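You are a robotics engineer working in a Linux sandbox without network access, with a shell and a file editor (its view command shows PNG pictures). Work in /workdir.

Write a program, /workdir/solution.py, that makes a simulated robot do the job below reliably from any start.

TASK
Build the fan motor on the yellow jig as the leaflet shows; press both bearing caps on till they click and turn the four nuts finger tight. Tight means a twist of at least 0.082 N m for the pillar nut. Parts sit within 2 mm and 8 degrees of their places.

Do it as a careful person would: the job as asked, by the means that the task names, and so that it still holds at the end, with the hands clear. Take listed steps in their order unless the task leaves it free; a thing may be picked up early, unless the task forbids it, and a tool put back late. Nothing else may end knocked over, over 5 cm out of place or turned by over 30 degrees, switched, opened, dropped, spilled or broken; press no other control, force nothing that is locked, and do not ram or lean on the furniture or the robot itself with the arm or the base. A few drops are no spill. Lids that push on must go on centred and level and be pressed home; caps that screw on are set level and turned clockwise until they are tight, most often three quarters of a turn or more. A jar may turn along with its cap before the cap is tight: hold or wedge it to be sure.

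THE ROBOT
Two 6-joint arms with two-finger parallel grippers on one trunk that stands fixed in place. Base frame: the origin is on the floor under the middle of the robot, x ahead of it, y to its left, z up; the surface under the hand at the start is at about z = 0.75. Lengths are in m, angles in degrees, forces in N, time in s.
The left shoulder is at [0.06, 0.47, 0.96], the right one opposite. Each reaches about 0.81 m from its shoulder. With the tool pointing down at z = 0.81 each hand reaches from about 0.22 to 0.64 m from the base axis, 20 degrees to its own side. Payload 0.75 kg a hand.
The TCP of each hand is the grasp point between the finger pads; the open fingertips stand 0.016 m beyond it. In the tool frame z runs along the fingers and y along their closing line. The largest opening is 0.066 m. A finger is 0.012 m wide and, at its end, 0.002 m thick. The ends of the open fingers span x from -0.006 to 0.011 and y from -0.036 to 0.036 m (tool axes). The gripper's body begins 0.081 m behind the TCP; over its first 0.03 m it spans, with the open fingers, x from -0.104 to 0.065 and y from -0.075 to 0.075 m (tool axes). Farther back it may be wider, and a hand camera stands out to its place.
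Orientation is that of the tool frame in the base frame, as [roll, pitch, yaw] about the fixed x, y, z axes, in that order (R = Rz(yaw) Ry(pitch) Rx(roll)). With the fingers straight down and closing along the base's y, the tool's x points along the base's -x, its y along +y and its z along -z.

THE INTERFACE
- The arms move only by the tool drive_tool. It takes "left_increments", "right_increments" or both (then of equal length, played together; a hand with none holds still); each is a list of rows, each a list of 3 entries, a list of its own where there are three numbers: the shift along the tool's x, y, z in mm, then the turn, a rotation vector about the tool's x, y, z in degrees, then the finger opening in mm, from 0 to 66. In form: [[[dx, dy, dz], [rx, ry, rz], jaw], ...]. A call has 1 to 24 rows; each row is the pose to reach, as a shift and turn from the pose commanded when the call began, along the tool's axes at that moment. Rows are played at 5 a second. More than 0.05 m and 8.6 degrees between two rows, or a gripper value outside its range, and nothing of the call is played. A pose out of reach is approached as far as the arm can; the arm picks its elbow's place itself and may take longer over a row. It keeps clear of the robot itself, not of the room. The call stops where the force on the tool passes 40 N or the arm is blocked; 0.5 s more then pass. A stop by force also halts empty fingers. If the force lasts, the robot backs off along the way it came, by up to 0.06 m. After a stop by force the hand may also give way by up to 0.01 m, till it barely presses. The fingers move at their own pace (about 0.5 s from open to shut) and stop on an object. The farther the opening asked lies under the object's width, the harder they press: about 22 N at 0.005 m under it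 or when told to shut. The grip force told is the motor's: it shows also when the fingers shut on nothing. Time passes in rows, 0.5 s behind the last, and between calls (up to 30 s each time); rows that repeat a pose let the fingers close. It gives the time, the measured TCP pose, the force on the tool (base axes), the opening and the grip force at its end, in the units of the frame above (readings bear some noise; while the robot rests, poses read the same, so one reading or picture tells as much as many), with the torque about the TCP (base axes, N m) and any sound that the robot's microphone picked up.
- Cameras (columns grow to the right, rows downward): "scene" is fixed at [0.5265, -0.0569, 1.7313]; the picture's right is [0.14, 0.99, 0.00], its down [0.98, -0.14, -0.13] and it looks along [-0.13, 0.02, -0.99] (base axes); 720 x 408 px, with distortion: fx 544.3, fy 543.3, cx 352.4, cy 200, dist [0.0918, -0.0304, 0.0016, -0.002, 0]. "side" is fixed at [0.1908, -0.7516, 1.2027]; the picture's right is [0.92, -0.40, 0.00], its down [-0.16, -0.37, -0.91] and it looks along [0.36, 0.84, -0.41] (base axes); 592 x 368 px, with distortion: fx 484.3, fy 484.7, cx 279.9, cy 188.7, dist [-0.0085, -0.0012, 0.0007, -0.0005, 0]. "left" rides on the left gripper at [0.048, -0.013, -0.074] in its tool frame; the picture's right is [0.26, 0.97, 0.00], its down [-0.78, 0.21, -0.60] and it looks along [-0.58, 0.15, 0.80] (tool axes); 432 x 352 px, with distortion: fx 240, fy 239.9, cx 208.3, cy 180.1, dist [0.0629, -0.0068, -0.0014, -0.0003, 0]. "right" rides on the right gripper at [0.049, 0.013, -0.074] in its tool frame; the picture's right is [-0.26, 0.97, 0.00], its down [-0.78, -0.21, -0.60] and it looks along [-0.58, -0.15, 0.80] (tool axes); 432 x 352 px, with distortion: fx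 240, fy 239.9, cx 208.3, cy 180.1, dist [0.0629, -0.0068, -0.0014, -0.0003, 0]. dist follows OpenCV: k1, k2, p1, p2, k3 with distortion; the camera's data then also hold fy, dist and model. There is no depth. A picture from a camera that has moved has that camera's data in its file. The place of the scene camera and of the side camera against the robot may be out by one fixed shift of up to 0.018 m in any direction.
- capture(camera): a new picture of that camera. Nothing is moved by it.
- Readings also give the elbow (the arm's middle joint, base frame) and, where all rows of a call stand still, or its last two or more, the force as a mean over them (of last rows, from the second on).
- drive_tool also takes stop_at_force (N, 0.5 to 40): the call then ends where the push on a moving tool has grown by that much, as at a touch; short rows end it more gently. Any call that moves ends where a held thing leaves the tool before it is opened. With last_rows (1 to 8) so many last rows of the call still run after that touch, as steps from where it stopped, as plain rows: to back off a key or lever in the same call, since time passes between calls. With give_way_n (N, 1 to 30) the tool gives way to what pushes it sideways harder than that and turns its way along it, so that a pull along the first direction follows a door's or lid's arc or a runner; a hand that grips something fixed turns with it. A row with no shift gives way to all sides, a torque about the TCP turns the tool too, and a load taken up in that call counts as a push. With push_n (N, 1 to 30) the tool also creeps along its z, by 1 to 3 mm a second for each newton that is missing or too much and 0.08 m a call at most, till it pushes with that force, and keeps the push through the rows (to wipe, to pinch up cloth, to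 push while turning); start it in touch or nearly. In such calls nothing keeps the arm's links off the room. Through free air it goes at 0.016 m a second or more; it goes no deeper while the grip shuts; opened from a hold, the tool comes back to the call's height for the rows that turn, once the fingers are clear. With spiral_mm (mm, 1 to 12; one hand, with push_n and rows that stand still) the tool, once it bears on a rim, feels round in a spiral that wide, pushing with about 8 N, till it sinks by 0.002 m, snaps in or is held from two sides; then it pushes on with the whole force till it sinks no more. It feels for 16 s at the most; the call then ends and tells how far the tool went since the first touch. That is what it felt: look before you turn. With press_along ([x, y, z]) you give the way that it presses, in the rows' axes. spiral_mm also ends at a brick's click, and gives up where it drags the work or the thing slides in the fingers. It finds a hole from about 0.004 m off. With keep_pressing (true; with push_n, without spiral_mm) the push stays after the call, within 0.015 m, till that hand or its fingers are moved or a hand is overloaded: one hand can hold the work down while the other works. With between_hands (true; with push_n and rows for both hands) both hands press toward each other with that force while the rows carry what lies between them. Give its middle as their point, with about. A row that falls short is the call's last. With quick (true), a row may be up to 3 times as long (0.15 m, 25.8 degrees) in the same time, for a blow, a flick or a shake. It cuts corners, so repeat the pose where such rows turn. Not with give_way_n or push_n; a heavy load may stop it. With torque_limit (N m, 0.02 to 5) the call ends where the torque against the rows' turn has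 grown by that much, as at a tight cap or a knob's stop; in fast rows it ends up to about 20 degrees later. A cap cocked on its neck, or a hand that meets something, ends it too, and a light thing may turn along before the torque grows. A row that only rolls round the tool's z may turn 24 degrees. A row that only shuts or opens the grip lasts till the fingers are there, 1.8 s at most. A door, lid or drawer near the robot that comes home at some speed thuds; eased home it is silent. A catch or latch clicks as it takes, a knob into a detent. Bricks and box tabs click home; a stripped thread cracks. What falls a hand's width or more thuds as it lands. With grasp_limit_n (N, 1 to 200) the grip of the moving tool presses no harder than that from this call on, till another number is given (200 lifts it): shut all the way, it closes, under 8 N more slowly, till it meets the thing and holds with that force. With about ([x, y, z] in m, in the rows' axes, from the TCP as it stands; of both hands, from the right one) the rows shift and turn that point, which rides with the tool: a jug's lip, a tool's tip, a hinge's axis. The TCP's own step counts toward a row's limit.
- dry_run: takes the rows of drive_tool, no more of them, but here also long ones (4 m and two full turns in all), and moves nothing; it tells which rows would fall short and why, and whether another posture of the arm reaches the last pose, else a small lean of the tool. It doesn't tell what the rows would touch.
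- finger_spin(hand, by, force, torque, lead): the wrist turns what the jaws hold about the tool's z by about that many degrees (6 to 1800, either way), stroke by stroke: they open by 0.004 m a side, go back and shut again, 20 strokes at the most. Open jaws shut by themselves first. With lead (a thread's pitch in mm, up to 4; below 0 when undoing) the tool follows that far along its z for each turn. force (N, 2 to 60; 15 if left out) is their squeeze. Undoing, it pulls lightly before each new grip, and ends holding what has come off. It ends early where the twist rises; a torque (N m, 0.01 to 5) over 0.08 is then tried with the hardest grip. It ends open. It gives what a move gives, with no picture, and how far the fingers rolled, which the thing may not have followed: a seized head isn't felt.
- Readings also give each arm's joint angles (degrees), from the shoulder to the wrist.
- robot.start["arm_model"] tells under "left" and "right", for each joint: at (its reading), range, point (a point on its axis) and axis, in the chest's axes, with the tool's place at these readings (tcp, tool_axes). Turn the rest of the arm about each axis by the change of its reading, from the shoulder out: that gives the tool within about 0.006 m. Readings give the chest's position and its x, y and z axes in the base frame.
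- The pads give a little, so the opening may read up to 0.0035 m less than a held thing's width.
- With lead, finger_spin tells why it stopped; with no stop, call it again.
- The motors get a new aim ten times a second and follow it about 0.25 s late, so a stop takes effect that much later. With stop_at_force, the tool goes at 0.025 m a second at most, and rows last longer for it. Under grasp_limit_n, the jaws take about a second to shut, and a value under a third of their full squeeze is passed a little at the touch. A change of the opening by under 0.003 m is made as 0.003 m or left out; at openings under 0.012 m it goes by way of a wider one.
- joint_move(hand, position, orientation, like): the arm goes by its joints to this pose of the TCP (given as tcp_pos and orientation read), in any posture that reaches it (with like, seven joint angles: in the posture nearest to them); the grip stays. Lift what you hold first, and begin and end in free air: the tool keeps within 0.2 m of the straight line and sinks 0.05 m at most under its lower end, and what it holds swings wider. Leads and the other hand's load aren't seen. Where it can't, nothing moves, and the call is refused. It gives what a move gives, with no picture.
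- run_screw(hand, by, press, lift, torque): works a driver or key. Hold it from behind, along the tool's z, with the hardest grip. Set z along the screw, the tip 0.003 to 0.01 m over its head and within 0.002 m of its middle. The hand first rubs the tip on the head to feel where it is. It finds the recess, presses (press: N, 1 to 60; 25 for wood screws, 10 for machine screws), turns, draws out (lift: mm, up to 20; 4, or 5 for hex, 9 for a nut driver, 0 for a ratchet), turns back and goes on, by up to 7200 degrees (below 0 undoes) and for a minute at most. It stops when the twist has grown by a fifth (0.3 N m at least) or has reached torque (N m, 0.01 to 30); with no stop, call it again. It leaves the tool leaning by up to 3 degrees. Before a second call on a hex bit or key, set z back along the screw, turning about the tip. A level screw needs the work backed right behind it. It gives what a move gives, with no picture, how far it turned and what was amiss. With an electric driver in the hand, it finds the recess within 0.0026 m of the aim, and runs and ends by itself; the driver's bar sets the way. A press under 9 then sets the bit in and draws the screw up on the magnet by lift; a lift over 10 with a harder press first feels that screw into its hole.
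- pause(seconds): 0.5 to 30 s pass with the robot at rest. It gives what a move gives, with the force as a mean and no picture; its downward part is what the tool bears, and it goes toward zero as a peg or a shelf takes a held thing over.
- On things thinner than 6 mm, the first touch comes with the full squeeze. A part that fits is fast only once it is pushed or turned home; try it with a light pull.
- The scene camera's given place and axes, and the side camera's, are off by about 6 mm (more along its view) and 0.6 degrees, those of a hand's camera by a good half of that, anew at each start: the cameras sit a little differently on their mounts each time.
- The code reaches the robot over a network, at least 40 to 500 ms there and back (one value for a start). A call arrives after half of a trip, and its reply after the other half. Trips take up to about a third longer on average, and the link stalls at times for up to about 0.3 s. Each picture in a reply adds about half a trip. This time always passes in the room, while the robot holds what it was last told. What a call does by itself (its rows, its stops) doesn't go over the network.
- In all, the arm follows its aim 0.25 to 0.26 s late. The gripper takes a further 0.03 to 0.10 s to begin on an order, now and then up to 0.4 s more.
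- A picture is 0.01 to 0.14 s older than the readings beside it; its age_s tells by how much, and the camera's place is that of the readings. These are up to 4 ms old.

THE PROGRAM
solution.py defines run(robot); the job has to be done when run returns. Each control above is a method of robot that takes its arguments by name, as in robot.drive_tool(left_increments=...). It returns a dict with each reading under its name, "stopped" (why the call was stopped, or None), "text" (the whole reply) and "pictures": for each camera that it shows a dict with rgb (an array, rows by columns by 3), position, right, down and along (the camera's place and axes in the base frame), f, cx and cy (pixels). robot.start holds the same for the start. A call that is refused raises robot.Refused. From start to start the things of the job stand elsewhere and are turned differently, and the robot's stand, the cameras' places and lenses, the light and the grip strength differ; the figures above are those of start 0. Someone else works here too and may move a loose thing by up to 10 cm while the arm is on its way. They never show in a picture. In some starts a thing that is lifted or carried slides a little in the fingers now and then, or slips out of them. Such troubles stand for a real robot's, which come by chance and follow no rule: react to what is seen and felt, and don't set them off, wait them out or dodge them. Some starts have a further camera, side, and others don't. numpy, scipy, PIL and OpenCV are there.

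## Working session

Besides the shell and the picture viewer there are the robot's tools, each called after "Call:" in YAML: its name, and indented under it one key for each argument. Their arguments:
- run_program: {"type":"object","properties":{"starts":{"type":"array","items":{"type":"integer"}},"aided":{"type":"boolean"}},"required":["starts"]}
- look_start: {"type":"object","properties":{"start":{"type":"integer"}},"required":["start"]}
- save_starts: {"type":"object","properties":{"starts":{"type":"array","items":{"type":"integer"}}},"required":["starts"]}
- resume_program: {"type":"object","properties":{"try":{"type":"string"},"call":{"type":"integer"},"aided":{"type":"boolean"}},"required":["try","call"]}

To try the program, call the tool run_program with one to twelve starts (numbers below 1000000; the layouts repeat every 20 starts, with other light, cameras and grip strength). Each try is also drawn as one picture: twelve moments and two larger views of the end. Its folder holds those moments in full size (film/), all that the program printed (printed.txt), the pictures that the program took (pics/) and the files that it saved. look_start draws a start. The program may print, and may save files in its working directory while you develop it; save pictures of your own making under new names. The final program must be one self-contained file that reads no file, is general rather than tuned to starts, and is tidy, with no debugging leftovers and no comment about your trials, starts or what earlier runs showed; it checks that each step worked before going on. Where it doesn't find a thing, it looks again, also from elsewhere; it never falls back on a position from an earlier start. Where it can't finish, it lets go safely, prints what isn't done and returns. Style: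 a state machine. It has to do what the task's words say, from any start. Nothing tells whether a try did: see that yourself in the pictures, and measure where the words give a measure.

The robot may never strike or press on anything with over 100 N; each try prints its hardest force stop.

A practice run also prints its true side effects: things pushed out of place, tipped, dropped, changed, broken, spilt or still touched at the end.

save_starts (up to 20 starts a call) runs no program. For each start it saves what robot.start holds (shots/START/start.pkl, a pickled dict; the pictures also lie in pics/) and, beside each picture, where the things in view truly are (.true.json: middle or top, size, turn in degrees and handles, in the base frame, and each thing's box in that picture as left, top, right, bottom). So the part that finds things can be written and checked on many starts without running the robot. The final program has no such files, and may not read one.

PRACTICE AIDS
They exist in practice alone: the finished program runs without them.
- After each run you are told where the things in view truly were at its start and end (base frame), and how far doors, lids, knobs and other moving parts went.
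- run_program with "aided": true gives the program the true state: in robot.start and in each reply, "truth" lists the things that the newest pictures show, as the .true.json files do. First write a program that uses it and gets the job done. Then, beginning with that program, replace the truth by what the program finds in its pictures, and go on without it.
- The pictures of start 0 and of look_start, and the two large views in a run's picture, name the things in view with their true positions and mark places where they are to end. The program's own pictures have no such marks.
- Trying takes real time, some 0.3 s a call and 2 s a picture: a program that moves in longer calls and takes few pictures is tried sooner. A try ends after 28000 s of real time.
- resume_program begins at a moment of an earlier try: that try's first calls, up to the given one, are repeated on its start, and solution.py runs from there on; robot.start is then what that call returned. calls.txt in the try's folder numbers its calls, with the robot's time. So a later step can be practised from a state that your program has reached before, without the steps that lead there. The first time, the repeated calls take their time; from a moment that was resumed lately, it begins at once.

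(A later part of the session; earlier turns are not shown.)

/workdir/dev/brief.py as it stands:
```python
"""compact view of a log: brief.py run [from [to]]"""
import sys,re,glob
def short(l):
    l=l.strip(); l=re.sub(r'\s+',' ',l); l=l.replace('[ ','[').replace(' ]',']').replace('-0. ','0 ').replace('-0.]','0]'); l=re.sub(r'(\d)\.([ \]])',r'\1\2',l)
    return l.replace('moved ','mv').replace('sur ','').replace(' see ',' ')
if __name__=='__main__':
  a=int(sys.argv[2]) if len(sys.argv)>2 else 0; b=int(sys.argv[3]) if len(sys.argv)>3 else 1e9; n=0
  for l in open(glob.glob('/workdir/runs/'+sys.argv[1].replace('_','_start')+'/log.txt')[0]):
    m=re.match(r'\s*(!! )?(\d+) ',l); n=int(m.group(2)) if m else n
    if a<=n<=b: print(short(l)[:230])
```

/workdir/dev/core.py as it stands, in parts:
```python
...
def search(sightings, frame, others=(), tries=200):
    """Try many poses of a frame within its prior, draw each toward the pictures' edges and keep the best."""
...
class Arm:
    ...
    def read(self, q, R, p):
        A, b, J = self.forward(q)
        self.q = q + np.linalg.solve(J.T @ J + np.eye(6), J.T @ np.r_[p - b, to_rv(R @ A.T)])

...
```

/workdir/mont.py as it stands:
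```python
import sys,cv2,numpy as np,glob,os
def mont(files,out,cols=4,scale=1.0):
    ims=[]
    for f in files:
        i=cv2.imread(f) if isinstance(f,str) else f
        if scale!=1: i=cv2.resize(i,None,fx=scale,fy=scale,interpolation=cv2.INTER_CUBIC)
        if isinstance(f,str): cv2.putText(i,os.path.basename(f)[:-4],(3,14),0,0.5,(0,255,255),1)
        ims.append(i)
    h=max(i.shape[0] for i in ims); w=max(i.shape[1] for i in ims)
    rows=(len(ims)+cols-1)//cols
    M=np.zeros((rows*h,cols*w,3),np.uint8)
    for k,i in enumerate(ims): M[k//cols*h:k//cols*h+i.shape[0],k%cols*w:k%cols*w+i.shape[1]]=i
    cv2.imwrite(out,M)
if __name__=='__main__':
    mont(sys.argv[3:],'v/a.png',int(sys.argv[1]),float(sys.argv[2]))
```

```bash
cd /workdir; grep -A4 "CHECK 11 washer" runs/056_start147/log.txt | head -5 | cut -c1-60;  python3 dev/brief.py 056_147 470 580 | cut -c1-200
```

```text
495 t=717 CHECK 11 washer
    497 see l 0.57/1669 sur [ 0.2 -0.   0.2] 0.1 r 0.58/942 
    499 see l 0.57/1659 sur [-0.   0.   0.1] 0.0 r 0.60/899 
>>> check, step 12: the washer is not seen in its place
499 t=717 RECOVER 11 washer
472 l 0.67/1787 [0.1 0 0] 0.0 r 0.67/1113 [-0.4 0 0] 0.1 | cap 0.52 0.83 421 mv[0.3 -0.1 -1.1] [0 0 0] at [0.2 0.1 83.9] [0 0 1]
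472 t=676 NEXT 10 cap
>>> step 11 is done: cap
472 t=676 CHOOSE 11 washer
plan 0.79 right [580.91 -313.34 765.82] 28 -10 41 None
472 t=676 PICK 11 washer
474 r 0.65/894 [0.7 0.2 0.1] 0.1 | washer 0.70 0.35 170 mv[-0.3 0.6 0] [0 0 0] at [55.9 -256.7 10.4] [0 0 0]
477 settle r 3 [0.1 0.07 -0.07]
480 r 0.60/825 [0.3 -0.1 0.3] 0.1 | washer 0.57 0.34 131 mv[0.5 -0.1 0] [0 -2 0] at [55.7 -256.5 41.4] [0 -2 0]
480 t=689 FIT 11 washer
485 l 0.55/1547 [-0.5 0.2 -0.3] 0.1 r 0.55/1084 [-0.9 -0.3 -0.6] 0.1 | washer 0.59 0.02 166 mv[0.6 0.1 0.8] [0 -3 0] at [19.9 22.2 110.7] [2 -4 51]
487 settle r 2 [0.09 -0.27 0.99]
489 l 0.57/1449 [-0.2 0 -0.1] 0.0 r 0.56/1139 [-0.1 0 0.2] 0.1 | washer 0.55 0.07 170 mv[-0.2 -0.1 0.4] [0 -1 0] at [22.6 23 100.6] [0 -1 51]
490 sink 12.3 [-0.85 0.34 -6.91] F [4.9 4.5 3.5]
491 wiggled 93.7 -> 91.3 [0.4 0 1.5]
492 release at 91.1 low 88 [3.1 2.8 1.6]
495 t=717 CHECK 11 washer
497 l 0.57/1669 [0.2 0 0.2] 0.1 r 0.58/942 [0.8 1 1.1] 0.2 | washer 0.24 0.00 119 mv[0.8 -0.3 -0.6] [0 0 0] at [22.7 22.7 83] [0 0 1]
499 l 0.57/1659 [0 0 0.1] 0.0 r 0.60/899 [0.2 0.2 0.3] 0.1 | washer 0.24 0.00 110 mv[0.9 -1.2 -0.5] [-1 0 0] at [22.8 21.9 83.1] [-1 0 1]
>>> check, step 12: the washer is not seen in its place
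499 t=717 RECOVER 11 washer
500 t=721 CHOOSE 11 washer
500 t=721 FIND 11 washer
505 l 0.79/773 [-0.1 -0.2 0] 0.1 r 0.70/1093 [-0.5 0.1 -0.9] 0.3
509 l 0.82/553 [-0.4 0.2 0.1] 0.1 r 0.72/903 [0 0 -0.1] 0.1
513 l 0.65/1183 [0.3 0.1 0.2] 0.1 r 0.70/1475 [0.1 0 0] 0.1
517 l 0.67/434 [0 -0.2 0.2] 0.1 r 0.65/805 [-0.1 0 0] 0.1
521 l 0.73/1134 [-0.4 0 -0.1] 0.1 r 0.72/1694 [-0.2 0.2 0] 0.0
525 l 0.89/79 [-0.1 0.2 -0.2] 0.1 r 0.66/671 [0 0 -0.1] 0.0
529 l 0.72/850 [0.2 -0.3 0.4] 0.2 r 0.68/1502 [-0.4 -0.1 0.2] 0.0
533 l 0.00/0 [0 0 0] 0.0 r 0.54/332 [0 0 0] 0.0
map [524.63 -56.01 755.42] 1.5 [541.06 -52.48 755.42] [112.27 304.59] missing ['washer'] [('washer', 579, -265), ('nut', 631, -312), ('nut', 628, -217), ('nut', 630, -264), ('washer', 578, -218), ('nu
533 t=781 CHOOSE 11 washer
plan 0.79 right [579.39 -265.42 765.82] 28 0 41 None
533 t=781 PICK 11 washer
535 r 0.69/913 [0.1 -0.4 0.3] 0.1 | washer 0.74 0.36 168 mv[0.1 0.1 0] [0 0 0] at [54.9 -209.3 10.4] [0 0 0]
538 settle r 3 [0.32 0.28 0.48]
541 r 0.65/1007 [0.1 0 0.2] 0.0 | washer 0.49 0.23 131 mv[0.1 0.1 0.1] [0 -2 0] at [54.8 -207.5 41.4] [0 -2 0]
541 t=794 FIT 11 washer
546 l 0.56/1529 [-0.3 0.3 -0.7] 0.1 r 0.60/1004 [1.3 0.4 -0.9] 1.2 | washer 0.46 0.08 171 mv[-0.1 0.1 0.5] [0 2 0] at [22.6 24.9 110.1] [-1 3 41]
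548 settle r 2 [0.06 -0.43 -0.29]
550 l 0.55/1405 [0 0 0] 0.0 r 0.54/1192 [-0.3 -0.3 0.4] 0.0 | washer 0.40 0.07 174 mv[0.1 0.1 -0.1] [0 1 0] at [21.4 22.2 99] [-2 3 42]
552 l 0.56/1404 [-0.1 0 0] 0.0 r 0.57/1203 [-0.1 0 0.1] 0.0 | washer 0.53 0.07 179 mv[0.3 0.3 -0.5] [4 2 -2] at [20.8 22 98.9] [-6 2 42]
554 settle r 2 [-0.13 -0.21 0]
556 l 0.56/1413 [-0.2 0 0] 0.0 r 0.55/1158 [0.1 0 -0.1] 0.1 | washer 0.46 0.08 154 mv[-0.1 -0.1 -0.2] [0 1 0] at [21.9 22.6 99.2] [0 1 41]
557 sink 10.9 [2.64 1.12 -4.97] F [-0.4 -0.7 6.4]
558 wiggled 94.2 -> 88.3 [-4 -4.5 0.3]
559 release at 87.0 low 88 [-5 -4.8 0.6]
562 t=829 CHECK 11 washer
564 l 0.57/1637 [-0.1 -0.1 0.2] 0.0 r 0.66/701 [1.1 0.2 0.6] 0.2 | washer 0.66 0.46 142 mv[-1 -0.4 0.2] [1 0 0] at [20.9 22.7 83.8] [1 0 1]
564 t=829 NEXT 11 washer
>>> step 12 is done: washer
564 t=829 CHOOSE 12 washer
plan 0.67 right [578.21 -217.58 765.82] 22 25 76 None
564 t=829 PICK 12 washer
566 r 0.61/904 [-0.6 0.2 -0.6] 0.0 | washer 0.79 0.31 170 mv[0.5 0.4 0.1] [0 0 0] at [54.1 -161.1 10.5] [0 0 0]
569 settle r 3 [0.23 -0.2 -0.34]
572 r 0.58/782 [0 -0.2 0.2] 0.1 | washer 0.59 0.08 126 mv[0.2 -0.1 0.1] [0 3 0] at [54.7 -162.5 39.9] [-1 3 0]
572 t=841 FIT 12 washer
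576 l 0.58/1336 [0.5 0 0] 0.1 r 0.69/1460 [-1.8 -0.5 0.8] 1.5 | washer 0.54 0.06 184 mv[-0.2 0 0.4] [0 2 0] at [20.9 -22.4 111.3] [-2 0 51]
```

```bash
cd /workdir; ls runs/056_start147/see | tr '\n' ' ' | cut -c1-900; python3 mont.py 1 0.9 runs/056_start147/see/0489.jpg runs/056_start147/see/0497.jpg
```

```text
0011.jpg 0015.jpg 0019.jpg 0021.jpg 0023.jpg 0029.jpg 0031.jpg 0036.jpg 0040.jpg 0048.jpg 0052.jpg 0058.jpg 0062.jpg 0069.jpg 0071.jpg 0077.jpg 0081.jpg 0086.jpg 0093.jpg 0095.jpg 0103.jpg 0107.jpg 0114.jpg 0121.jpg 0123.jpg 0129.jpg 0133.jpg 0138.jpg 0146.jpg 0154.jpg 0157.jpg 0171.jpg 0173.jpg 0179.jpg 0181.jpg 0182.jpg 0188.jpg 0191.jpg 0197.jpg 0201.jpg 0211.jpg 0219.jpg 0222.jpg 0228.jpg 0232.jpg 0239.jpg 0249.jpg 0253.jpg 0261.jpg 0263.jpg 0271.jpg 0276.jpg 0286.jpg 0293.jpg 0296.jpg 0302.jpg 0307.jpg 0311.jpg 0315.jpg 0319.jpg 0325.jpg 0331.jpg 0338.jpg 0344.jpg 0351.jpg 0353.jpg 0361.jpg 0365.jpg 0369.jpg 0375.jpg 0382.jpg 0384.jpg 0390.jpg 0394.jpg 0396.jpg 0400.jpg 0402.jpg 0408.jpg 0410.jpg 0418.jpg 0420.jpg 0424.jpg 0431.jpg 0433.jpg 0439.jpg 0443.jpg 0447.jpg 0453.jpg 0459.jpg 0462.jpg 0472.jpg 0474.jpg 0480.jpg 0485.jpg 0489.jpg 0497.jpg 0499.jpg 0505.jpg 0509.jpg 0513.jpg 
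```

View /workdir/v/a.png

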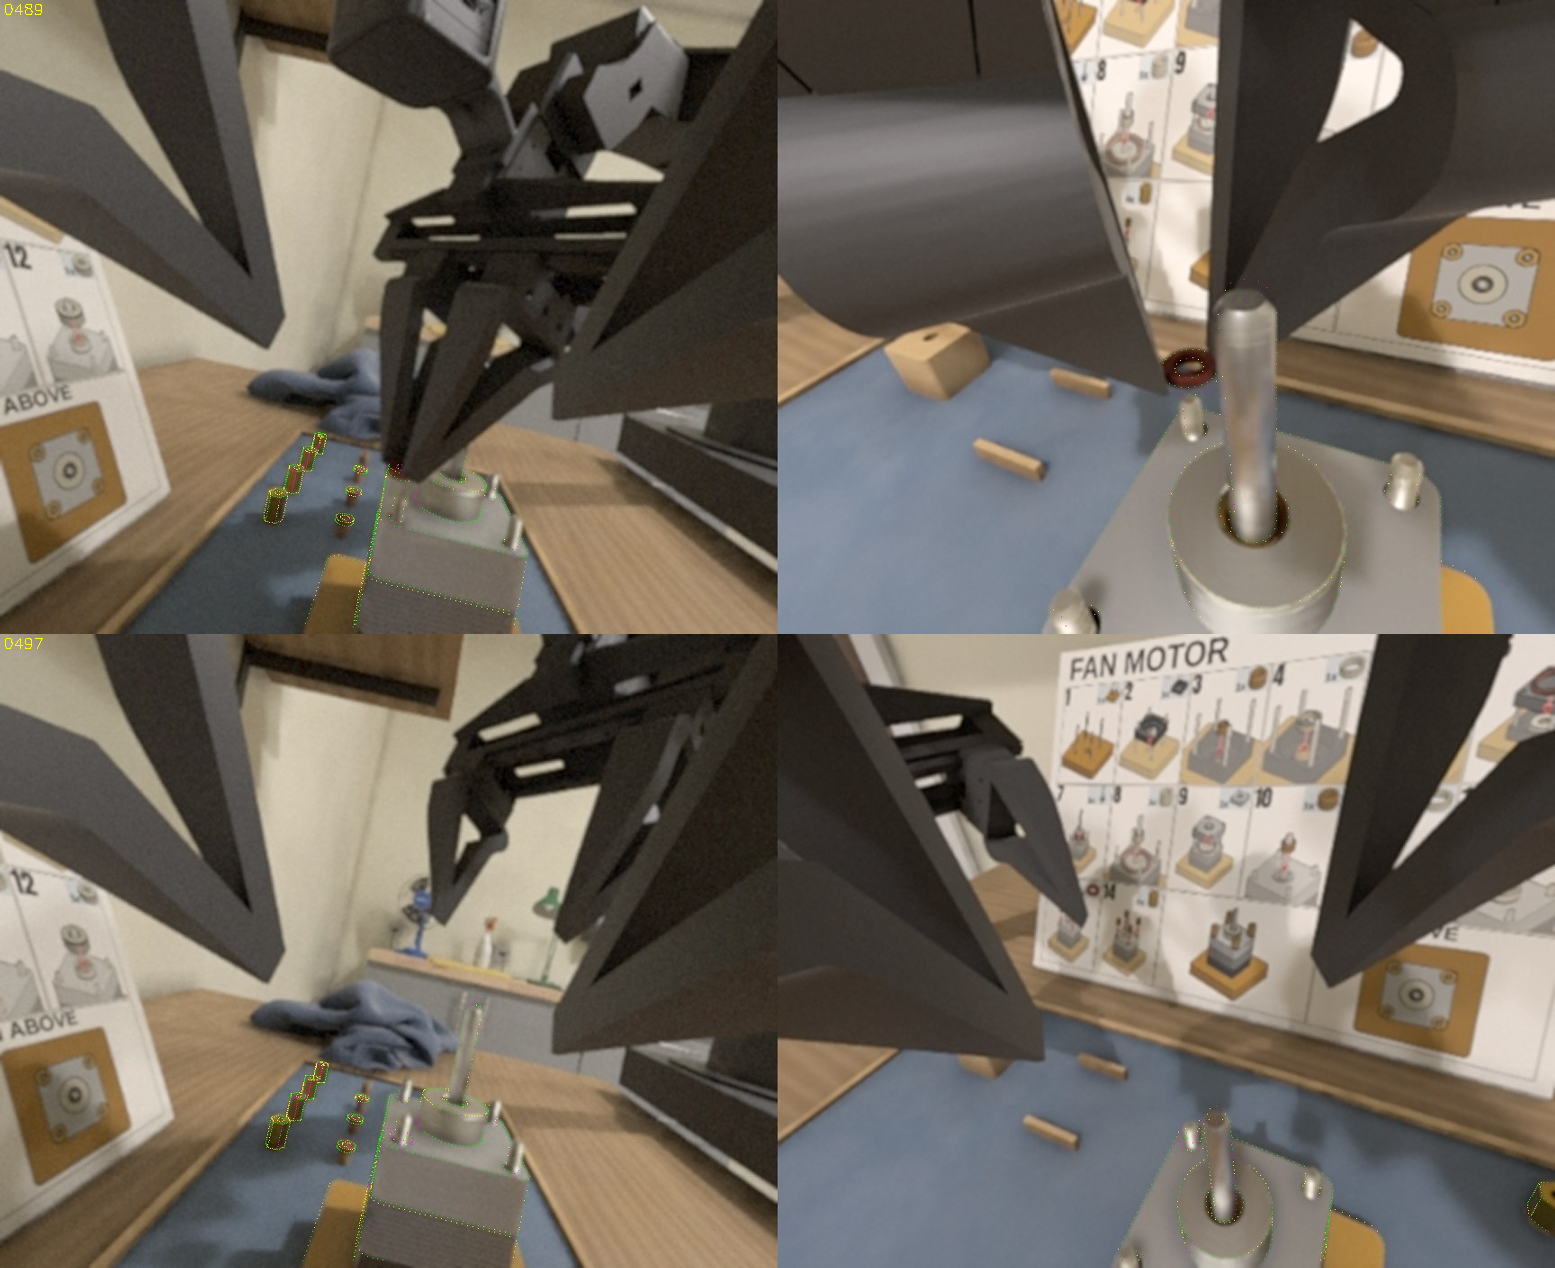

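```bash
cd /workdir; sed -n 1,3p runs/056_start147/trace.txt | cut -c1-200; grep -E "^(48[0-9]|49[0-9]) " runs/056_start147/trace.txt | cut -c1-220; ls runs/056_start147/film; python3 mont.py 2 0.6 runs/056_start147/see/05{05,09,13,17,21,29}.jpg
```

```text
1 joint l 0 1.6 [346.9  61.9 975.1] [54.9, 30.3, 0.0, 62.3, 0.0, 88.4, 54.6] [0.4, 0.4, 0.0] 0.02 0.066
2 joint r 0 2.5 [ 357.6 -215.8 1053.3] [40.5, 6.7, 0.0, 82.8, 0.0, 91.3, 40.3] [0.2, 1.0, 0.4] -0.01 0.066
4 drive l 13 6.0 [422.1  59.9 949.5] [51.9, 24.4, 0.0, 80.7, -11.5, 52.1, 27.1] [0.5, 0.0, 0.9] 0.01 0.066
481 drive l 9 693.0 [554.   45.6 920.2] [26.9, 58.7, 0.0, 36.5, 54.1, 73.4, -79.7] [-7.7, 3.3, 0.8] 0.02 0.066
482 drive r 24 698.5 [544.3 -43.2 898.7] [41.2, 48.3, 0.0, 48.5, 0.8, 58.4, -0.5] [0.9, 1.1, 1.2] -0.01 0.0117
483 drive r 3 699.7 [543.2 -44.2 882.8] [41.2, 48.5, 0.0, 51.1, 0.8, 55.6, -0.6] [-0.1, 0.9, 1.6] 0.0 0.0117
486 joint r 0 701.8 [545.5 -42.9 878.5] [41.7, 55.1, 0.0, 38.0, -1.1, 67.3, 0.1] [-7.4, -6.1, 0.4] -0.01 0.0117
487 joint r 0 702.7 [546.2 -42.7 873. ] [41.3, 54.7, 0.0, 40.0, -0.1, 65.1, -0.2] [9.9, 8.7, -0.7] -0.02 0.0117
490 drive r 5 705.4 [545.6 -42.3 866.2] [41.0, 53.3, 0.0, 44.4, 1.3, 60.7, -0.5] [4.9, 4.5, 3.5] -0.01 0.0114
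491 drive r 22 710.5 [547.6 -40.4 863.9] [41.4, 54.9, 0.0, 41.5, -0.2, 62.4, -0.2] [0.4, 0.0, 1.5] -0.04 0.011
492 drive r 3 711.7 [547.5 -40.5 863.7] [41.5, 54.9, 0.0, 41.6, -0.2, 62.4, -0.2] [3.1, 2.8, 1.6] -0.02 0.011
493 drive r 2 713.2 [547.4 -40.5 861.7] [41.5, 54.9, 0.0, 42.0, -0.2, 62.0, -0.2] [5.0, 4.9, 0.1] 0.0 0.018
494 drive r 5 714.8 [546.1 -42.3 882.5] [41.5, 54.1, 0.0, 39.3, -0.4, 66.1, -0.2] [1.1, 0.3, -2.5] -0.02 0.018
495 drive r 12 717.9 [523.1 -61.4 946.2] [41.5, 43.9, 0.0, 46.2, -0.3, 70.4, -0.2] [2.3, 2.4, -1.0] 0.01 0.0658
00_0s.png
01_47s.png
02_83s.png
03_119s.png
04_180s.png
05_251s.png
06_347s.png
07_482s.png
08_664s.png
09_778s.png
10_916s.png
11_1029s.png
```

View /workdir/v/a.png

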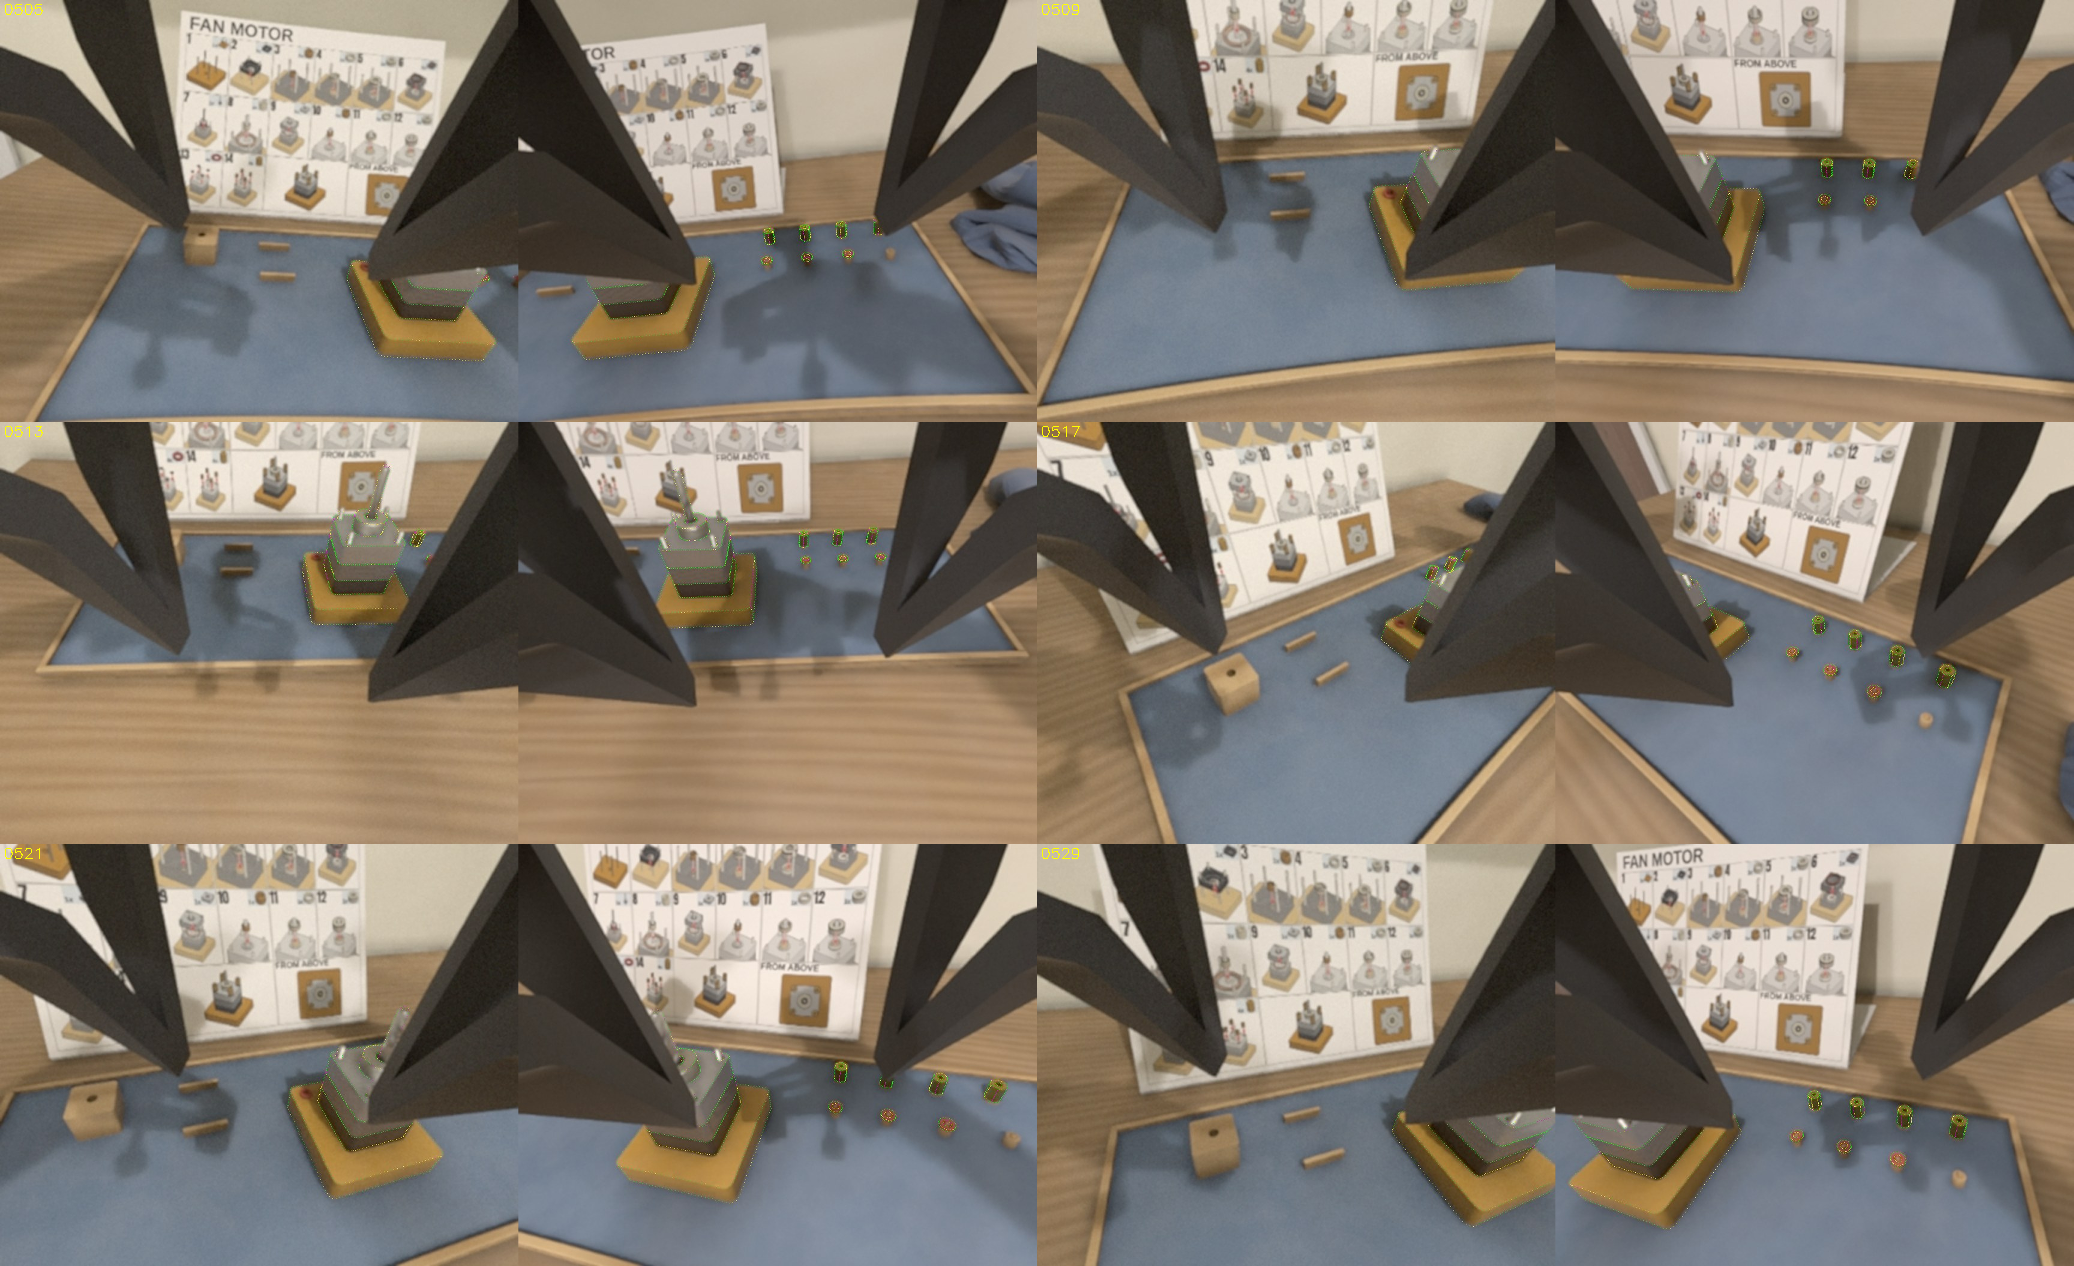

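```bash
cd /workdir; cat > dev/sinks.py <<'E'
import glob,re,sys,collections,numpy as np
D=collections.defaultdict(list)
for f in sorted(sum([glob.glob('runs/%s_start*/log.txt'%r) for r in sys.argv[1:]],[])):
    L=open(f).read().split('\n'); st=None
    for i,l in enumerate(L):
        m=re.match(r'\d+ t=\d+ (\w+) (\d+) (.*)',l)
        if m: st=(int(m.group(2)),m.group(3)) if m.group(1)=='FIT' else None
        m=re.match(r'\s*(\d+) sink ([\d.]+) \[(.*?)\] F \[(.*?)\]',l)
        if m and st:
            d=[float(x) for x in m.group(3).split()]; w=re.search(r'wiggled ([\d.]+) -> ([\d.]+)',L[i+1])
            D[st].append((f.split('/')[1][-3:],int(m.group(1)),float(m.group(2)),d,w.groups() if w else None))
for k in sorted(D):
    a=D[k]; xy=np.array([x[3][:2] for x in a]); dz=np.array([x[3][2]+x[2] for x in a])
    print(k,len(a),'xy mean',xy.mean(0).round(1),'sd',xy.std(0).round(1),'dz',np.percentile(dz,[10,50,90]).round(1),' '.join('%s@%d:%s>%s'%(x[0],x[1],*x[4]) for x in a if x[4]))
E
python3 dev/sinks.py 051 054 056; python3 dev/chk.py 051 054 056
```

```text
(0, 'rear bell') 34 xy mean [-0.3  0.2] sd [0.6 0.5] dz [-1.7  0.2  1.4] 
(1, 'bush') 43 xy mean [ 0.7 -0.6] sd [0.5 0.8] dz [2.5 3.3 5.8] 127@94:30.8>30.7 122@91:30.9>31.1 133@99:42.0>31.5 133@132:31.4>31.3 133@165:30.3>30.6 133@202:31.4>30.5 133@235:31.3>30.4 133@268:31.1>30.9 133@305:31.3>30.8 135@89:30.5>28.7 142@97:31.7>29.2 147@87:30.6>28.6 148@89:30.5>28.9
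(2, 'felt') 34 xy mean [-0.  -0.2] sd [0.9 0.9] dz [-0.9  0.7  3.3] 133@595:35.0>36.4 142@149:36.7>33.6
(3, 'cap') 33 xy mean [-0.4 -0.4] sd [0.8 0.8] dz [-0.6  0.2  6. ] 127@168:37.3>31.6 128@211:37.5>32.4 122@153:37.5>33.6 148@159:37.4>32.1
(4, 'stator') 33 xy mean [-0.3  0.6] sd [0.9 0.7] dz [-0.6  0.2  6.8] 122@212:54.1>54.3 123@235:94.4>87.3 126@239:51.9>50.0 128@272:95.8>87.0 129@196:51.9>49.5 131@209:95.3>86.3 122@210:52.0>50.0 134@211:95.2>85.1 144@250:96.5>86.9 148@231:96.7>88.0 152@288:94.9>88.0
(5, 'armature') 33 xy mean [-0.2  0.2] sd [1.2 1.4] dz [-1.7 -0.3  1.4] 144@300:60.9>62.5
(6, 'spacer') 35 xy mean [-0.5 -0.2] sd [0.7 0.9] dz [-1.1  0.5  2.7] 150@289:139.9>137.5 150@306:139.5>137.3 150@327:139.4>135.4
(7, 'front bell') 66 xy mean [-0.4  0.4] sd [0.6 0.7] dz [-1.4  0.3  2.1] 127@312:122.7>122.4 129@339:93.0>88.1 147@332:95.3>95.2 150@370:92.6>86.5
(8, 'bush') 33 xy mean [0.1 0. ] sd [0.6 0.7] dz [-1.2  0.3  1.7] 132@343:136.6>129.6 150@401:139.1>131.7
(9, 'felt') 66 xy mean [0.  0.3] sd [0.7 0.7] dz [-0.5  0.6  2. ] 150@439:93.0>87.6
(10, 'cap') 64 xy mean [-0.3  0. ] sd [0.7 0.7] dz [-0.9  0.3  1.1] 
(11, 'washer') 33 xy mean [-0.2  0.1] sd [0.8 0.5] dz [-1.4  0.8  5.4] 125@438:94.4>88.4 126@522:93.7>87.7 126@529:93.4>88.1 147@490:93.7>91.3 147@557:94.2>88.3 149@490:93.8>87.3
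(12, 'washer') 32 xy mean [0.1 0.1] sd [0.6 0.6] dz [-1.   0.3  4.5] 123@509:94.8>89.1 124@518:93.0>90.0 129@573:93.4>88.6 145@495:94.2>88.6
(13, 'washer') 32 xy mean [-0.3  0.3] sd [0.7 0.4] dz [-1.6 -0.1  2.2] 122@524:94.7>87.5 126@602:94.0>88.0 137@540:93.5>86.5
(14, 'washer') 37 xy mean [-0.4  0.5] sd [0.8 0.7] dz [-0.5  0.8  7. ] 122@539:95.5>95.4 122@546:94.0>94.0 122@549:94.4>93.6 122@558:93.1>93.2 126@643:95.3>88.0 132@537:95.9>96.0 137@565:93.9>87.2 145@551:93.4>88.0 146@557:95.4>95.3 146@568:95.6>88.5
(15, 'nut') 31 xy mean [0.2 0.2] sd [0.6 0.7] dz [0.6 1.7 3. ] 122@581:94.3>91.4 126@672:94.4>91.8
(16, 'nut') 40 xy mean [0.5 0.3] sd [0.9 0.7] dz [ 1.2  2.5 15.7] 130@765:96.2>95.4 122@950:104.1>104.5 122@983:105.1>105.6 122@1016:106.3>106.4 122@1033:106.3>106.7 122@1046:106.1>106.6 122@1059:106.3>106.7 122@1096:106.3>106.2 126@814:94.3>91.8 139@702:95.4>91.9 149@767:94.9>94.5 149@774:94.9>91.7 152@790:94.9>92.2
(17, 'nut') 29 xy mean [-0.1  0.3] sd [0.5 0.4] dz [0.9 2.  3.7] 126@946:93.8>92.1 126@1056:94.5>91.8 138@931:95.1>91.9 149@942:94.2>91.7
(18, 'nut') 38 xy mean [0.3 0.2] sd [0.9 0.5] dz [1.3 3.  4.1] 123@1013:93.1>93.1 123@1024:93.1>93.0 123@1031:92.8>92.7 123@1046:92.8>92.8 123@1053:92.7>92.7 123@1076:92.7>92.7 123@1088:93.1>93.0 123@1095:92.7>92.7 123@1102:92.6>92.5 123@1112:92.8>92.5 123@1119:92.7>92.6 123@1126:93.0>93.0 123@1136:92.6>92.5 128@1070:92.6>92.4 136@1097:95.0>91.6 149@1071:97.4>96.6 149@1088:94.4>91.1 150@1046:94.9>91.9
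(0, 'rear bell') 35 e [0.21 0.72 0.76] c [0.02 0.13 0.15] len [ 796. 1282.] z [23.9 24.  24.1 24.3 25.6]
(1, 'bush') 34 e [0.52 0.57 0.64] c [0.22 0.26 0.27] len [162. 170.] z [27.7 28.  28.2 28.9 29.3]
(2, 'felt') 35 e [0.2  0.8  0.88] c [0.01 0.57 0.67] len [155. 308.] z [29.7 30.5 30.7 31.5 32.2]
(3, 'cap') 33 e [0.63 0.67 0.75] c [0.79 0.81 0.86] len [189. 385.] z [29.1 29.5 29.8 30.1 30.2]
(4, 'stator') 33 e [0.63 0.65 0.71] c [0.29 0.33 0.34] len [418. 625.] z [42.9 43.3 43.6 43.8 44.2]
(5, 'armature') 33 e [0.52 0.6  0.66] c [0.   0.   0.21] len [389. 440.] z [41.4 41.9 43.3 44.1 44.4]
(6, 'spacer') 33 e [0.61 0.66 0.74] c [0.72 0.74 0.76] len [107. 246.] z [64.8 65.1 65.4 65.7 65.8]
(7, 'front bell') 35 e [0.39 0.66 0.74] c [0.   0.33 0.38] len [486. 980.] z [45.3 63.6 63.9 64.3 64.4]
(8, 'bush') 33 e [0.47 0.59 0.64] c [0.25 0.29 0.33] len [116. 187.] z [80.  83.8 84.2 84.6 84.7]
(9, 'felt') 33 e [0.26 0.49 0.56] c [0.07 0.09 0.25] len [345. 358.] z [84.1 85.8 86.3 86.7 87.4]
(10, 'cap') 32 e [0.5  0.54 0.6 ] c [0.66 0.72 0.77] len [414. 459.] z [84.8 85.1 85.4 85.8 85.9]
(11, 'washer') 33 e [0.24 0.56 0.66] c [0.   0.1  0.18] len [ 96. 134.] z [82.5 83.5 83.9 84.3 85.1]
(12, 'washer') 32 e [0.53 0.59 0.67] c [0.32 0.35 0.45] len [109.  188.5] z [82.5 82.7 84.2 84.4 84.7]
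(13, 'washer') 32 e [0.59 0.63 0.71] c [0.   0.09 0.24] len [102. 118.] z [81.4 81.7 82.2 84.6 84.8]
(14, 'washer') 31 e [0.58 0.61 0.7 ] c [0.09 0.14 0.35] len [100. 179.] z [82.4 83.9 84.2 84.5 84.6]
(15, 'jig') 1 e [0.23 0.23 0.23] c [0. 0. 0.] len [23. 23.] z [0. 0. 0. 0. 0.]
(16, 'jig') 5 e [0.59 0.59 0.72] c [0.   0.05 0.13] len [ 49. 154.] z [0. 0. 0. 0. 0.]
(17, 'jig') 4 e [0.81 0.82 0.88] c [0.   0.14 0.57] len [ 34. 138.] z [0. 0. 0. 0. 0.]
(18, 'jig') 1 e [0.89 0.89 0.89] c [0.44 0.44 0.44] len [180. 180.] z [0. 0. 0. 0. 0.]
```

```bash
cd /workdir; n=$(grep -n "stopped short" runs/056_start144/log.txt | head -1 | cut -d: -f1); sed -n "$((n-12)),$((n+28))p" runs/056_start144/log.txt | sed 's/  */ /g' | cut -c1-200
```

```text
 plan 0.95 right [ 610.49 -224.13 757.33] 25 45 25 None
886 t=1684 PICK 17 nut
 888 see r 0.64/385 sur [-0.9 1.1 0.6] 0.6 | nut 0.62 0.54 259 moved [-1.1 -0.6 0. ] [ 0. -0. 13.] at [ 93.7 -166.1 1.8] [-0. -0. 58.]
 893 settle r 5 [ 0.15 -0.46 0.25]
 896 see r 0.69/401 sur [-0.2 -0.6 -0.7] 0.1 | nut 0.89 0.59 189 moved [ 0.5 -0.2 -0.1] [-0. -1. -0.] at [ 93.9 -167.4 31.2] [ 0. -0. 58.]
896 t=1700 FIT 17 nut
 902 see l 0.69/1746 sur [-0.7 1.2 -0.4] 0.2 r 0.68/2308 sur [ 0.4 -0.2 0.2] 0.2 | nut 0.85 0.22 275 moved [ 0.2 -0. -0. ] [0. 1. 0.] at [-22. 20.3 110.1] [-0. 1. 25.]
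 906 settle r 4 [0.06 0.34 0.35]
 908 see l 0.69/1656 sur [-0.1 -0.1 -0. ] 0.0 r 0.63/2319 sur [ 0.3 -0.2 0. ] 0.0 | nut 0.86 0.18 260 moved [-0.2 0. 0.3] [-0. -0. -0.] at [-22.7 22.9 99.1] [-0. 0. 25.]
 909 sink 8.9 [ 0.09 -0.5 -7.62] F [-1.6 -2. 5.1]
909 t=1725 THREAD 17 nut
 !! 910 drive_tool None ['right hand out of reach, approached as far as the arm can: row 14 (row 14: the arm would meet the other arm; short by 0.0 m and 4.0 degrees)']
>>> thread, step 18: the right arm stopped short: None
911 t=1730 RECOVER 17 nut
 911 release at 91.2 low 90.2 [1.1 2.3 2.5]
914 t=1736 CHECK 17 nut
 916 see r 0.63/2034 sur [-0.1 0.1 -0.3] 0.1 | jig 0.86 0.46 281 moved [ 0.6 -0.3 0. ] [-0. 0. 0.] at [0. 0. 0.] [0. 0. 0.]
 916 nut height 91.24 47 [ 0.86 0.44 179.84] jig [516.33 -58.93] 0.3
916 t=1737 RUN_DOWN 17 nut
 919 see r 0.65/1879 sur [ 0.1 -0.1 -0. ] 0.1 | jig 0.83 0.33 156 moved [-0.6 0.6 0. ] [ 0. 0. -0.] at [0. 0. 0.] [0. 0. 0.]
 919 nut height 91.32 49 [ 0.73 0.14 270.4 ] jig [515.78 -58.34] 0.3
 919 straddle [ 0.85 -1.81 21.94]
 922 settle r 3 [-0.21 0.57 -0.25]
 !! 930 drive_tool None ['right hand out of reach, approached as far as the arm can: row 1 (row 1: the arm would meet the other arm; short by 0.0 m and 7.0 degrees)']
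 !! 931 drive_tool None ['right hand out of reach, approached as far as the arm can: row 1 (row 1: the arm would meet the other arm; short by 0.001 m and 7.0 degrees)']
>>> run_down, step 18: the right arm stopped short: None
932 t=1759 RECOVER 17 nut
 !! 935 drive_tool None ['left hand out of reach, approached as far as the arm can: row 2 (row 2: the arm would meet the other arm; short by 0.009 m and 0.0 degrees)']
>>> recover, step 18: the left arm stopped short: None
936 t=1765 RECOVER 17 nut
 !! 939 drive_tool None ['left hand out of reach, approached as far as the arm can: row 2 (row 2: the arm would meet the other arm; short by 0.007 m and 0.0 degrees)']
>>> recover, step 18: the left arm stopped short: None
940 t=1770 RECOVER 17 nut
 !! 943 drive_tool None ['left hand out of reach, approached as far as the arm can: row 3 (row 3: the arm would meet the other arm; short by 0.01 m and 0.0 degrees)']
>>> recover, step 18: the left arm stopped short: None
944 t=1776 RECOVER 17 nut
 !! 947 drive_tool None ['left hand out of reach, approached as far as the arm can: row 7 (row 7: the arm would meet the other arm; short by 0.025 m and 4.0 degrees)']
>>> recover, step 18: the left arm stopped short: None
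948 t=1783 RECOVER 17 nut
 !! 951 drive_tool None ['left hand out of reach, approached as far as the arm can: row 1 (row 1: the arm would meet the other arm; short by 0.007 m and 0.0 degrees)']
>>> recover, step 18: the left arm stopped short: None
```

```bash
cd /workdir; grep -E "^(89[6-9]|9[0-5][0-9]) " runs/056_start144/trace.txt | cut -c1-170; grep -h "would meet" runs/05[0-6]*/log.txt | wc -l;  grep -l "would meet" runs/0[3-5]*/log.txt; grep -h "out of reach, app" runs/05[0-6]*/log.txt | sed 's/[0-9.]*//g' | sort | uniq -c | cut -c1-200
```

```text
897 drive l 24 1707.1 [370.8 -24.  902.9] [72.1, 38.6, 0.0, 77.3, -59.8, 56.7, 93.2] [2.4, -6.5, -2.1] -0.09 0.0656
898 drive l 7 1709.4 [368.5 -26.5 865.5] [72.9, 42.6, 0.0, 79.0, -65.8, 54.8, 103.1] [0.2, 0.3, 1.6] 0.15 0.0656
899 drive r 24 1715.1 [494.6 -34.7 930.4] [48.5, 39.9, 0.0, 58.1, -12.3, 59.0, 24.7] [0.3, 0.1, 1.3] 0.0 0.0112
900 drive r 4 1716.8 [494.  -34.  895.3] [48.6, 41.7, 0.0, 61.5, -13.1, 54.0, 26.2] [0.0, 0.2, 1.4] 0.0 0.0112
903 joint r 0 1719.2 [492.9 -32.4 889.7] [48.3, 42.2, 0.0, 61.6, -11.4, 53.6, 25.1] [-0.4, 0.0, 1.5] -0.02 0.0112
904 joint r 0 1720.3 [494.7 -33.4 883.3] [48.4, 42.6, 0.0, 62.2, -13.0, 52.5, 26.1] [1.5, 1.2, 2.2] -0.06 0.0112
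905 joint r 0 1721.4 [493.2 -29.9 894. ] [48.5, 42.2, 0.0, 60.9, -11.7, 53.9, 25.4] [0.5, 0.8, -3.4] 0.05 0.0112
906 joint r 0 1722.5 [493.3 -31.5 884.8] [48.8, 42.4, 0.0, 62.4, -13.4, 52.2, 26.7] [1.5, 0.9, 1.6] -0.05 0.0112
909 drive r 3 1725.4 [492.6 -31.8 876.8] [49.0, 42.9, 0.0, 63.1, -14.3, 51.3, 27.3] [-1.6, -2.0, 5.1] -0.04 0.0112
910 drive r 16 1729.1 [493.4 -29.2 877.3] [53.0, 53.0, 0.0, 44.2, -25.2, 72.0, 66.2] [-11.2, -13.7, 3.7] 0.05 0.0112
911 joint r 0 1730.2 [493.4 -29.1 877.4] [53.0, 53.0, 0.0, 44.1, -25.2, 72.1, 66.3] [1.1, 2.3, 2.5] -0.06 0.0112
912 drive r 2 1731.6 [493.7 -28.7 877.6] [53.0, 53.0, 0.0, 44.1, -25.2, 71.9, 66.3] [2.5, 4.4, 0.5] -0.05 0.017
913 drive r 5 1733.5 [492.7 -28.4 896.5] [53.0, 52.4, 0.0, 41.6, -24.5, 75.0, 64.9] [0.6, 0.3, -3.2] 0.03 0.017
914 drive r 11 1736.6 [466.1 -23.6 964.1] [55.7, 48.6, 0.0, 36.0, -24.9, 84.9, 63.8] [6.7, 11.2, 1.4] -0.04 0.0659
915 joint r 0 1737.7 [466.1 -23.7 963. ] [55.7, 48.5, 0.0, 36.4, -24.9, 84.6, 63.9] [6.6, 10.5, 0.7] -0.06 0.0659
917 drive r 18 1743.6 [493.4 -34.8 899.8] [46.4, 36.7, 0.0, 71.6, -6.0, 41.1, 6.3] [0.7, 2.6, 2.3] 0.0 0.0198
918 joint r 0 1744.6 [493.3 -34.9 899.4] [46.4, 36.7, 0.0, 71.6, -6.0, 41.1, 6.3] [0.3, 0.3, 2.2] -0.03 0.0198
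920 drive r 4 1747.0 [493.6 -34.8 888.7] [46.4, 37.7, 0.0, 71.9, -6.2, 40.1, 6.7] [1.1, 0.7, 2.3] 0.02 0.0198
921 joint r 0 1748.1 [492.4 -33.2 885.3] [46.8, 37.9, 0.0, 72.2, -7.2, 39.6, 7.0] [0.5, 1.0, 2.4] -0.03 0.0198
922 joint r 0 1749.2 [491.5 -32.7 877.6] [46.5, 38.4, 0.0, 72.9, -5.8, 38.2, 6.3] [0.2, 0.5, 1.4] 0.02 0.0198
923 drive r 1 1750.2 [492.4 -32.1 879.6] [47.8, 38.6, 0.0, 72.3, -11.8, 39.1, 17.9] [-3.5, -4.9, -0.2] 0.0 0.0198
924 drive r 1 1751.3 [491.2 -30.1 879.8] [49.3, 39.4, 0.0, 71.0, -17.6, 41.3, 29.2] [-4.2, -4.9, -0.6] 0.02 0.0198
925 drive r 1 1752.3 [492.  -30.8 880.6] [50.2, 40.3, 0.0, 69.2, -21.3, 44.3, 38.3] [-4.1, -4.9, -0.4] 0.03 0.0198
926 drive r 1 1753.5 [492.2 -29.9 880.1] [51.4, 42.0, 0.0, 66.1, -25.1, 48.6, 47.3] [-3.8, -6.7, -0.2] 0.05 0.0198
927 drive r 1 1754.5 [491.1 -28.9 880.2] [52.6, 43.5, 0.0, 63.5, -27.9, 52.5, 55.4] [-3.9, -6.8, -0.1] 0.03 0.0198
928 drive r 1 1755.5 [491.3 -29.4 879.8] [53.2, 45.3, 0.0, 60.1, -29.3, 56.8, 61.9] [-4.6, -6.3, 0.2] 0.05 0.0198
929 drive r 1 1756.6 [491.  -28.6 879.9] [54.1, 47.6, 0.0, 55.8, -30.6, 61.8, 68.0] [-4.9, -6.0, 0.4] 0.07 0.0198
930 drive r 1 1757.7 [491.2 -28.6 880.1] [54.1, 47.6, 0.0, 55.7, -30.6, 61.9, 68.0] [-4.4, -6.4, 0.7] 0.04 0.0198
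931 drive r 1 1758.7 [491.2 -28.5 880.2] [54.1, 47.6, 0.0, 55.6, -30.6, 61.9, 68.0] [-4.7, -6.1, 0.4] 0.08 0.0198
932 joint r 0 1759.8 [491.1 -28.8 880.2] [54.1, 47.7, 0.0, 55.6, -30.6, 62.1, 68.0] [-1.6, -3.4, -0.6] 0.08 0.0198
933 drive r 2 1761.1 [491.1 -28.8 880.4] [54.1, 47.7, 0.0, 55.6, -30.6, 62.1, 68.0] [-2.2, -2.2, -0.8] 0.11 0.0198
934 drive r 5 1762.9 [490.4 -28.5 901. ] [54.1, 46.4, 0.0, 53.8, -29.7, 64.6, 66.5] [2.5, 3.2, -2.1] 0.08 0.0198
935 drive l 22 1764.2 [368.1 -27.2 883.6] [73.0, 41.0, 0.0, 77.9, -63.7, 56.3, 99.6] [0.4, -0.5, -2.7] -0.16 0.0656
936 joint l 0 1765.2 [367.9 -27.3 883.7] [73.0, 41.0, 0.0, 77.9, -63.5, 56.3, 99.6] [0.2, -2.4, -0.5] 0.03 0.0656
937 drive r 2 1766.5 [490.5 -28.3 903.2] [54.1, 46.2, 0.0, 53.7, -29.7, 64.7, 66.5] [2.0, 3.4, -2.4] 0.09 0.0198
938 drive r 5 1768.3 [489.8 -28.8 920.4] [54.1, 45.6, 0.0, 51.6, -29.0, 67.5, 64.9] [1.0, 0.3, -3.0] 0.09 0.0198
939 drive l 21 1769.6 [367.5 -24.9 900.3] [73.0, 39.3, 0.0, 77.6, -62.1, 57.6, 97.4] [0.3, -0.5, -2.4] -0.1 0.0656
940 joint l 0 1770.7 [367.2 -24.9 900.3] [73.0, 39.2, 0.0, 77.6, -61.9, 57.6, 97.2] [0.3, -0.9, -0.2] -0.01 0.0656
941 drive r 2 1771.9 [490.1 -28.4 922.6] [54.1, 45.5, 0.0, 51.5, -29.0, 67.5, 64.9] [0.0, 0.5, -2.1] 0.07 0.0198
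942 drive r 5 1773.8 [490.  -28.  940.2] [54.1, 45.2, 0.0, 48.5, -28.4, 70.5, 63.1] [1.7, 0.2, -2.7] 0.04 0.0198
943 drive l 20 1775.3 [367.3 -24.1 917.3] [73.0, 37.8, 0.0, 76.5, -60.2, 59.2, 94.6] [0.6, -2.0, -2.9] -0.1 0.0656
944 joint l 0 1776.3 [367.  -24.1 917.2] [73.0, 37.8, 0.0, 76.5, -60.0, 59.2, 94.3] [-0.1, 0.6, -0.8] -0.05 0.0656
945 drive r 2 1777.6 [490.3 -28.  942.4] [54.1, 45.1, 0.0, 48.4, -28.4, 70.5, 63.1] [1.9, 2.8, -2.1] 0.04 0.0198
946 drive r 5 1779.5 [489.5 -28.7 962. ] [54.2, 44.6, 0.0, 45.4, -27.9, 73.6, 61.5] [0.3, 2.4, -2.2] 0.04 0.0198
947 drive l 19 1781.9 [387.6  17.3 926.2] [67.8, 32.0, 0.0, 81.2, -51.7, 57.4, 81.4] [2.1, -6.9, -1.1] 0.07 0.0656
948 joint l 0 1783.0 [387.7  17.3 926.5] [67.8, 32.0, 0.0, 81.2, -51.8, 57.4, 81.6] [0.3, -1.6, -0.5] 0.09 0.0656
949 drive r 2 1784.2 [489.3 -28.9 965.7] [54.2, 44.5, 0.0, 45.0, -27.8, 74.1, 61.4] [-0.3, -0.4, -2.3] 0.02 0.0198
950 drive r 5 1786.0 [490.  -27.8 979.1] [54.2, 45.5, 0.0, 40.5, -27.4, 77.5, 59.9] [-6.0, -7.4, -1.7] 0.03 0.0198
951 drive l 16 1787.1 [387.   18.3 926.4] [67.8, 32.0, 0.0, 81.2, -51.4, 57.7, 80.9] [-0.2, 0.9, -2.1] -0.12 0.0656
952 joint l 0 1788.1 [387.4  18.2 927.3] [67.8, 31.9, 0.0, 81.1, -51.4, 57.8, 81.4] [0.9, -3.6, 0.4] 0.13 0.0656
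953 drive r 2 1789.4 [490.  -27.5 979.2] [54.2, 45.6, 0.0, 40.4, -27.4, 77.6, 59.9] [-4.8, -7.4, -2.1] 0.05 0.0198
954 drive r 5 1791.3 [489.3 -28.4 999.1] [54.2, 46.2, 0.0, 35.3, -27.1, 81.5, 57.9] [-6.3, -8.2, -3.2] 0.08 0.0198
955 drive l 15 1795.1 [396.9 248.1 936. ] [34.2, -0.4, 0.0, 118.7, -2.8, 37.6, 5.6] [3.8, -3.1, -0.9] 0.01 0.0656
956 drive r 11 1798.2 [ 455.6  -25.3 1062.9] [57.5, 46.4, 0.0, 22.6, -28.4, 94.2, 55.5] [5.8, 9.2, 2.4] -0.06 0.0659
957 joint r 0 1799.2 [ 455.2  -25.8 1066.6] [57.5, 46.3, 0.0, 22.0, -28.4, 94.5, 55.4] [-0.2, 0.1, -2.0] 0.08 0.0659
959 drive l 4 1801.5 [396.5 248.6 936.2] [34.2, -0.5, 0.0, 118.9, -2.7, 37.5, 5.6] [2.7, -1.8, -0.9] 0.04 0.0656
16
runs/051_start129/log.txt
runs/056_start144/log.txt
      8    !!  drive_tool None ["right hand out of reach, approached as far as the arm can: row  (row : the arm would meet the robot's body; short by  m and  degrees)"]
      5    !!  drive_tool None ['left hand out of reach, approached as far as the arm can: row  (row : the arm would meet the other arm; short by  m and  degrees)']
      1    !!  drive_tool None ['right hand out of reach, approached as far as the arm can: row  (row : the arm is stretched; short by  m and  degrees)']
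      3    !!  drive_tool None ['right hand out of reach, approached as far as the arm can: row  (row : the arm would meet the other arm; short by  m and  degrees)']
```

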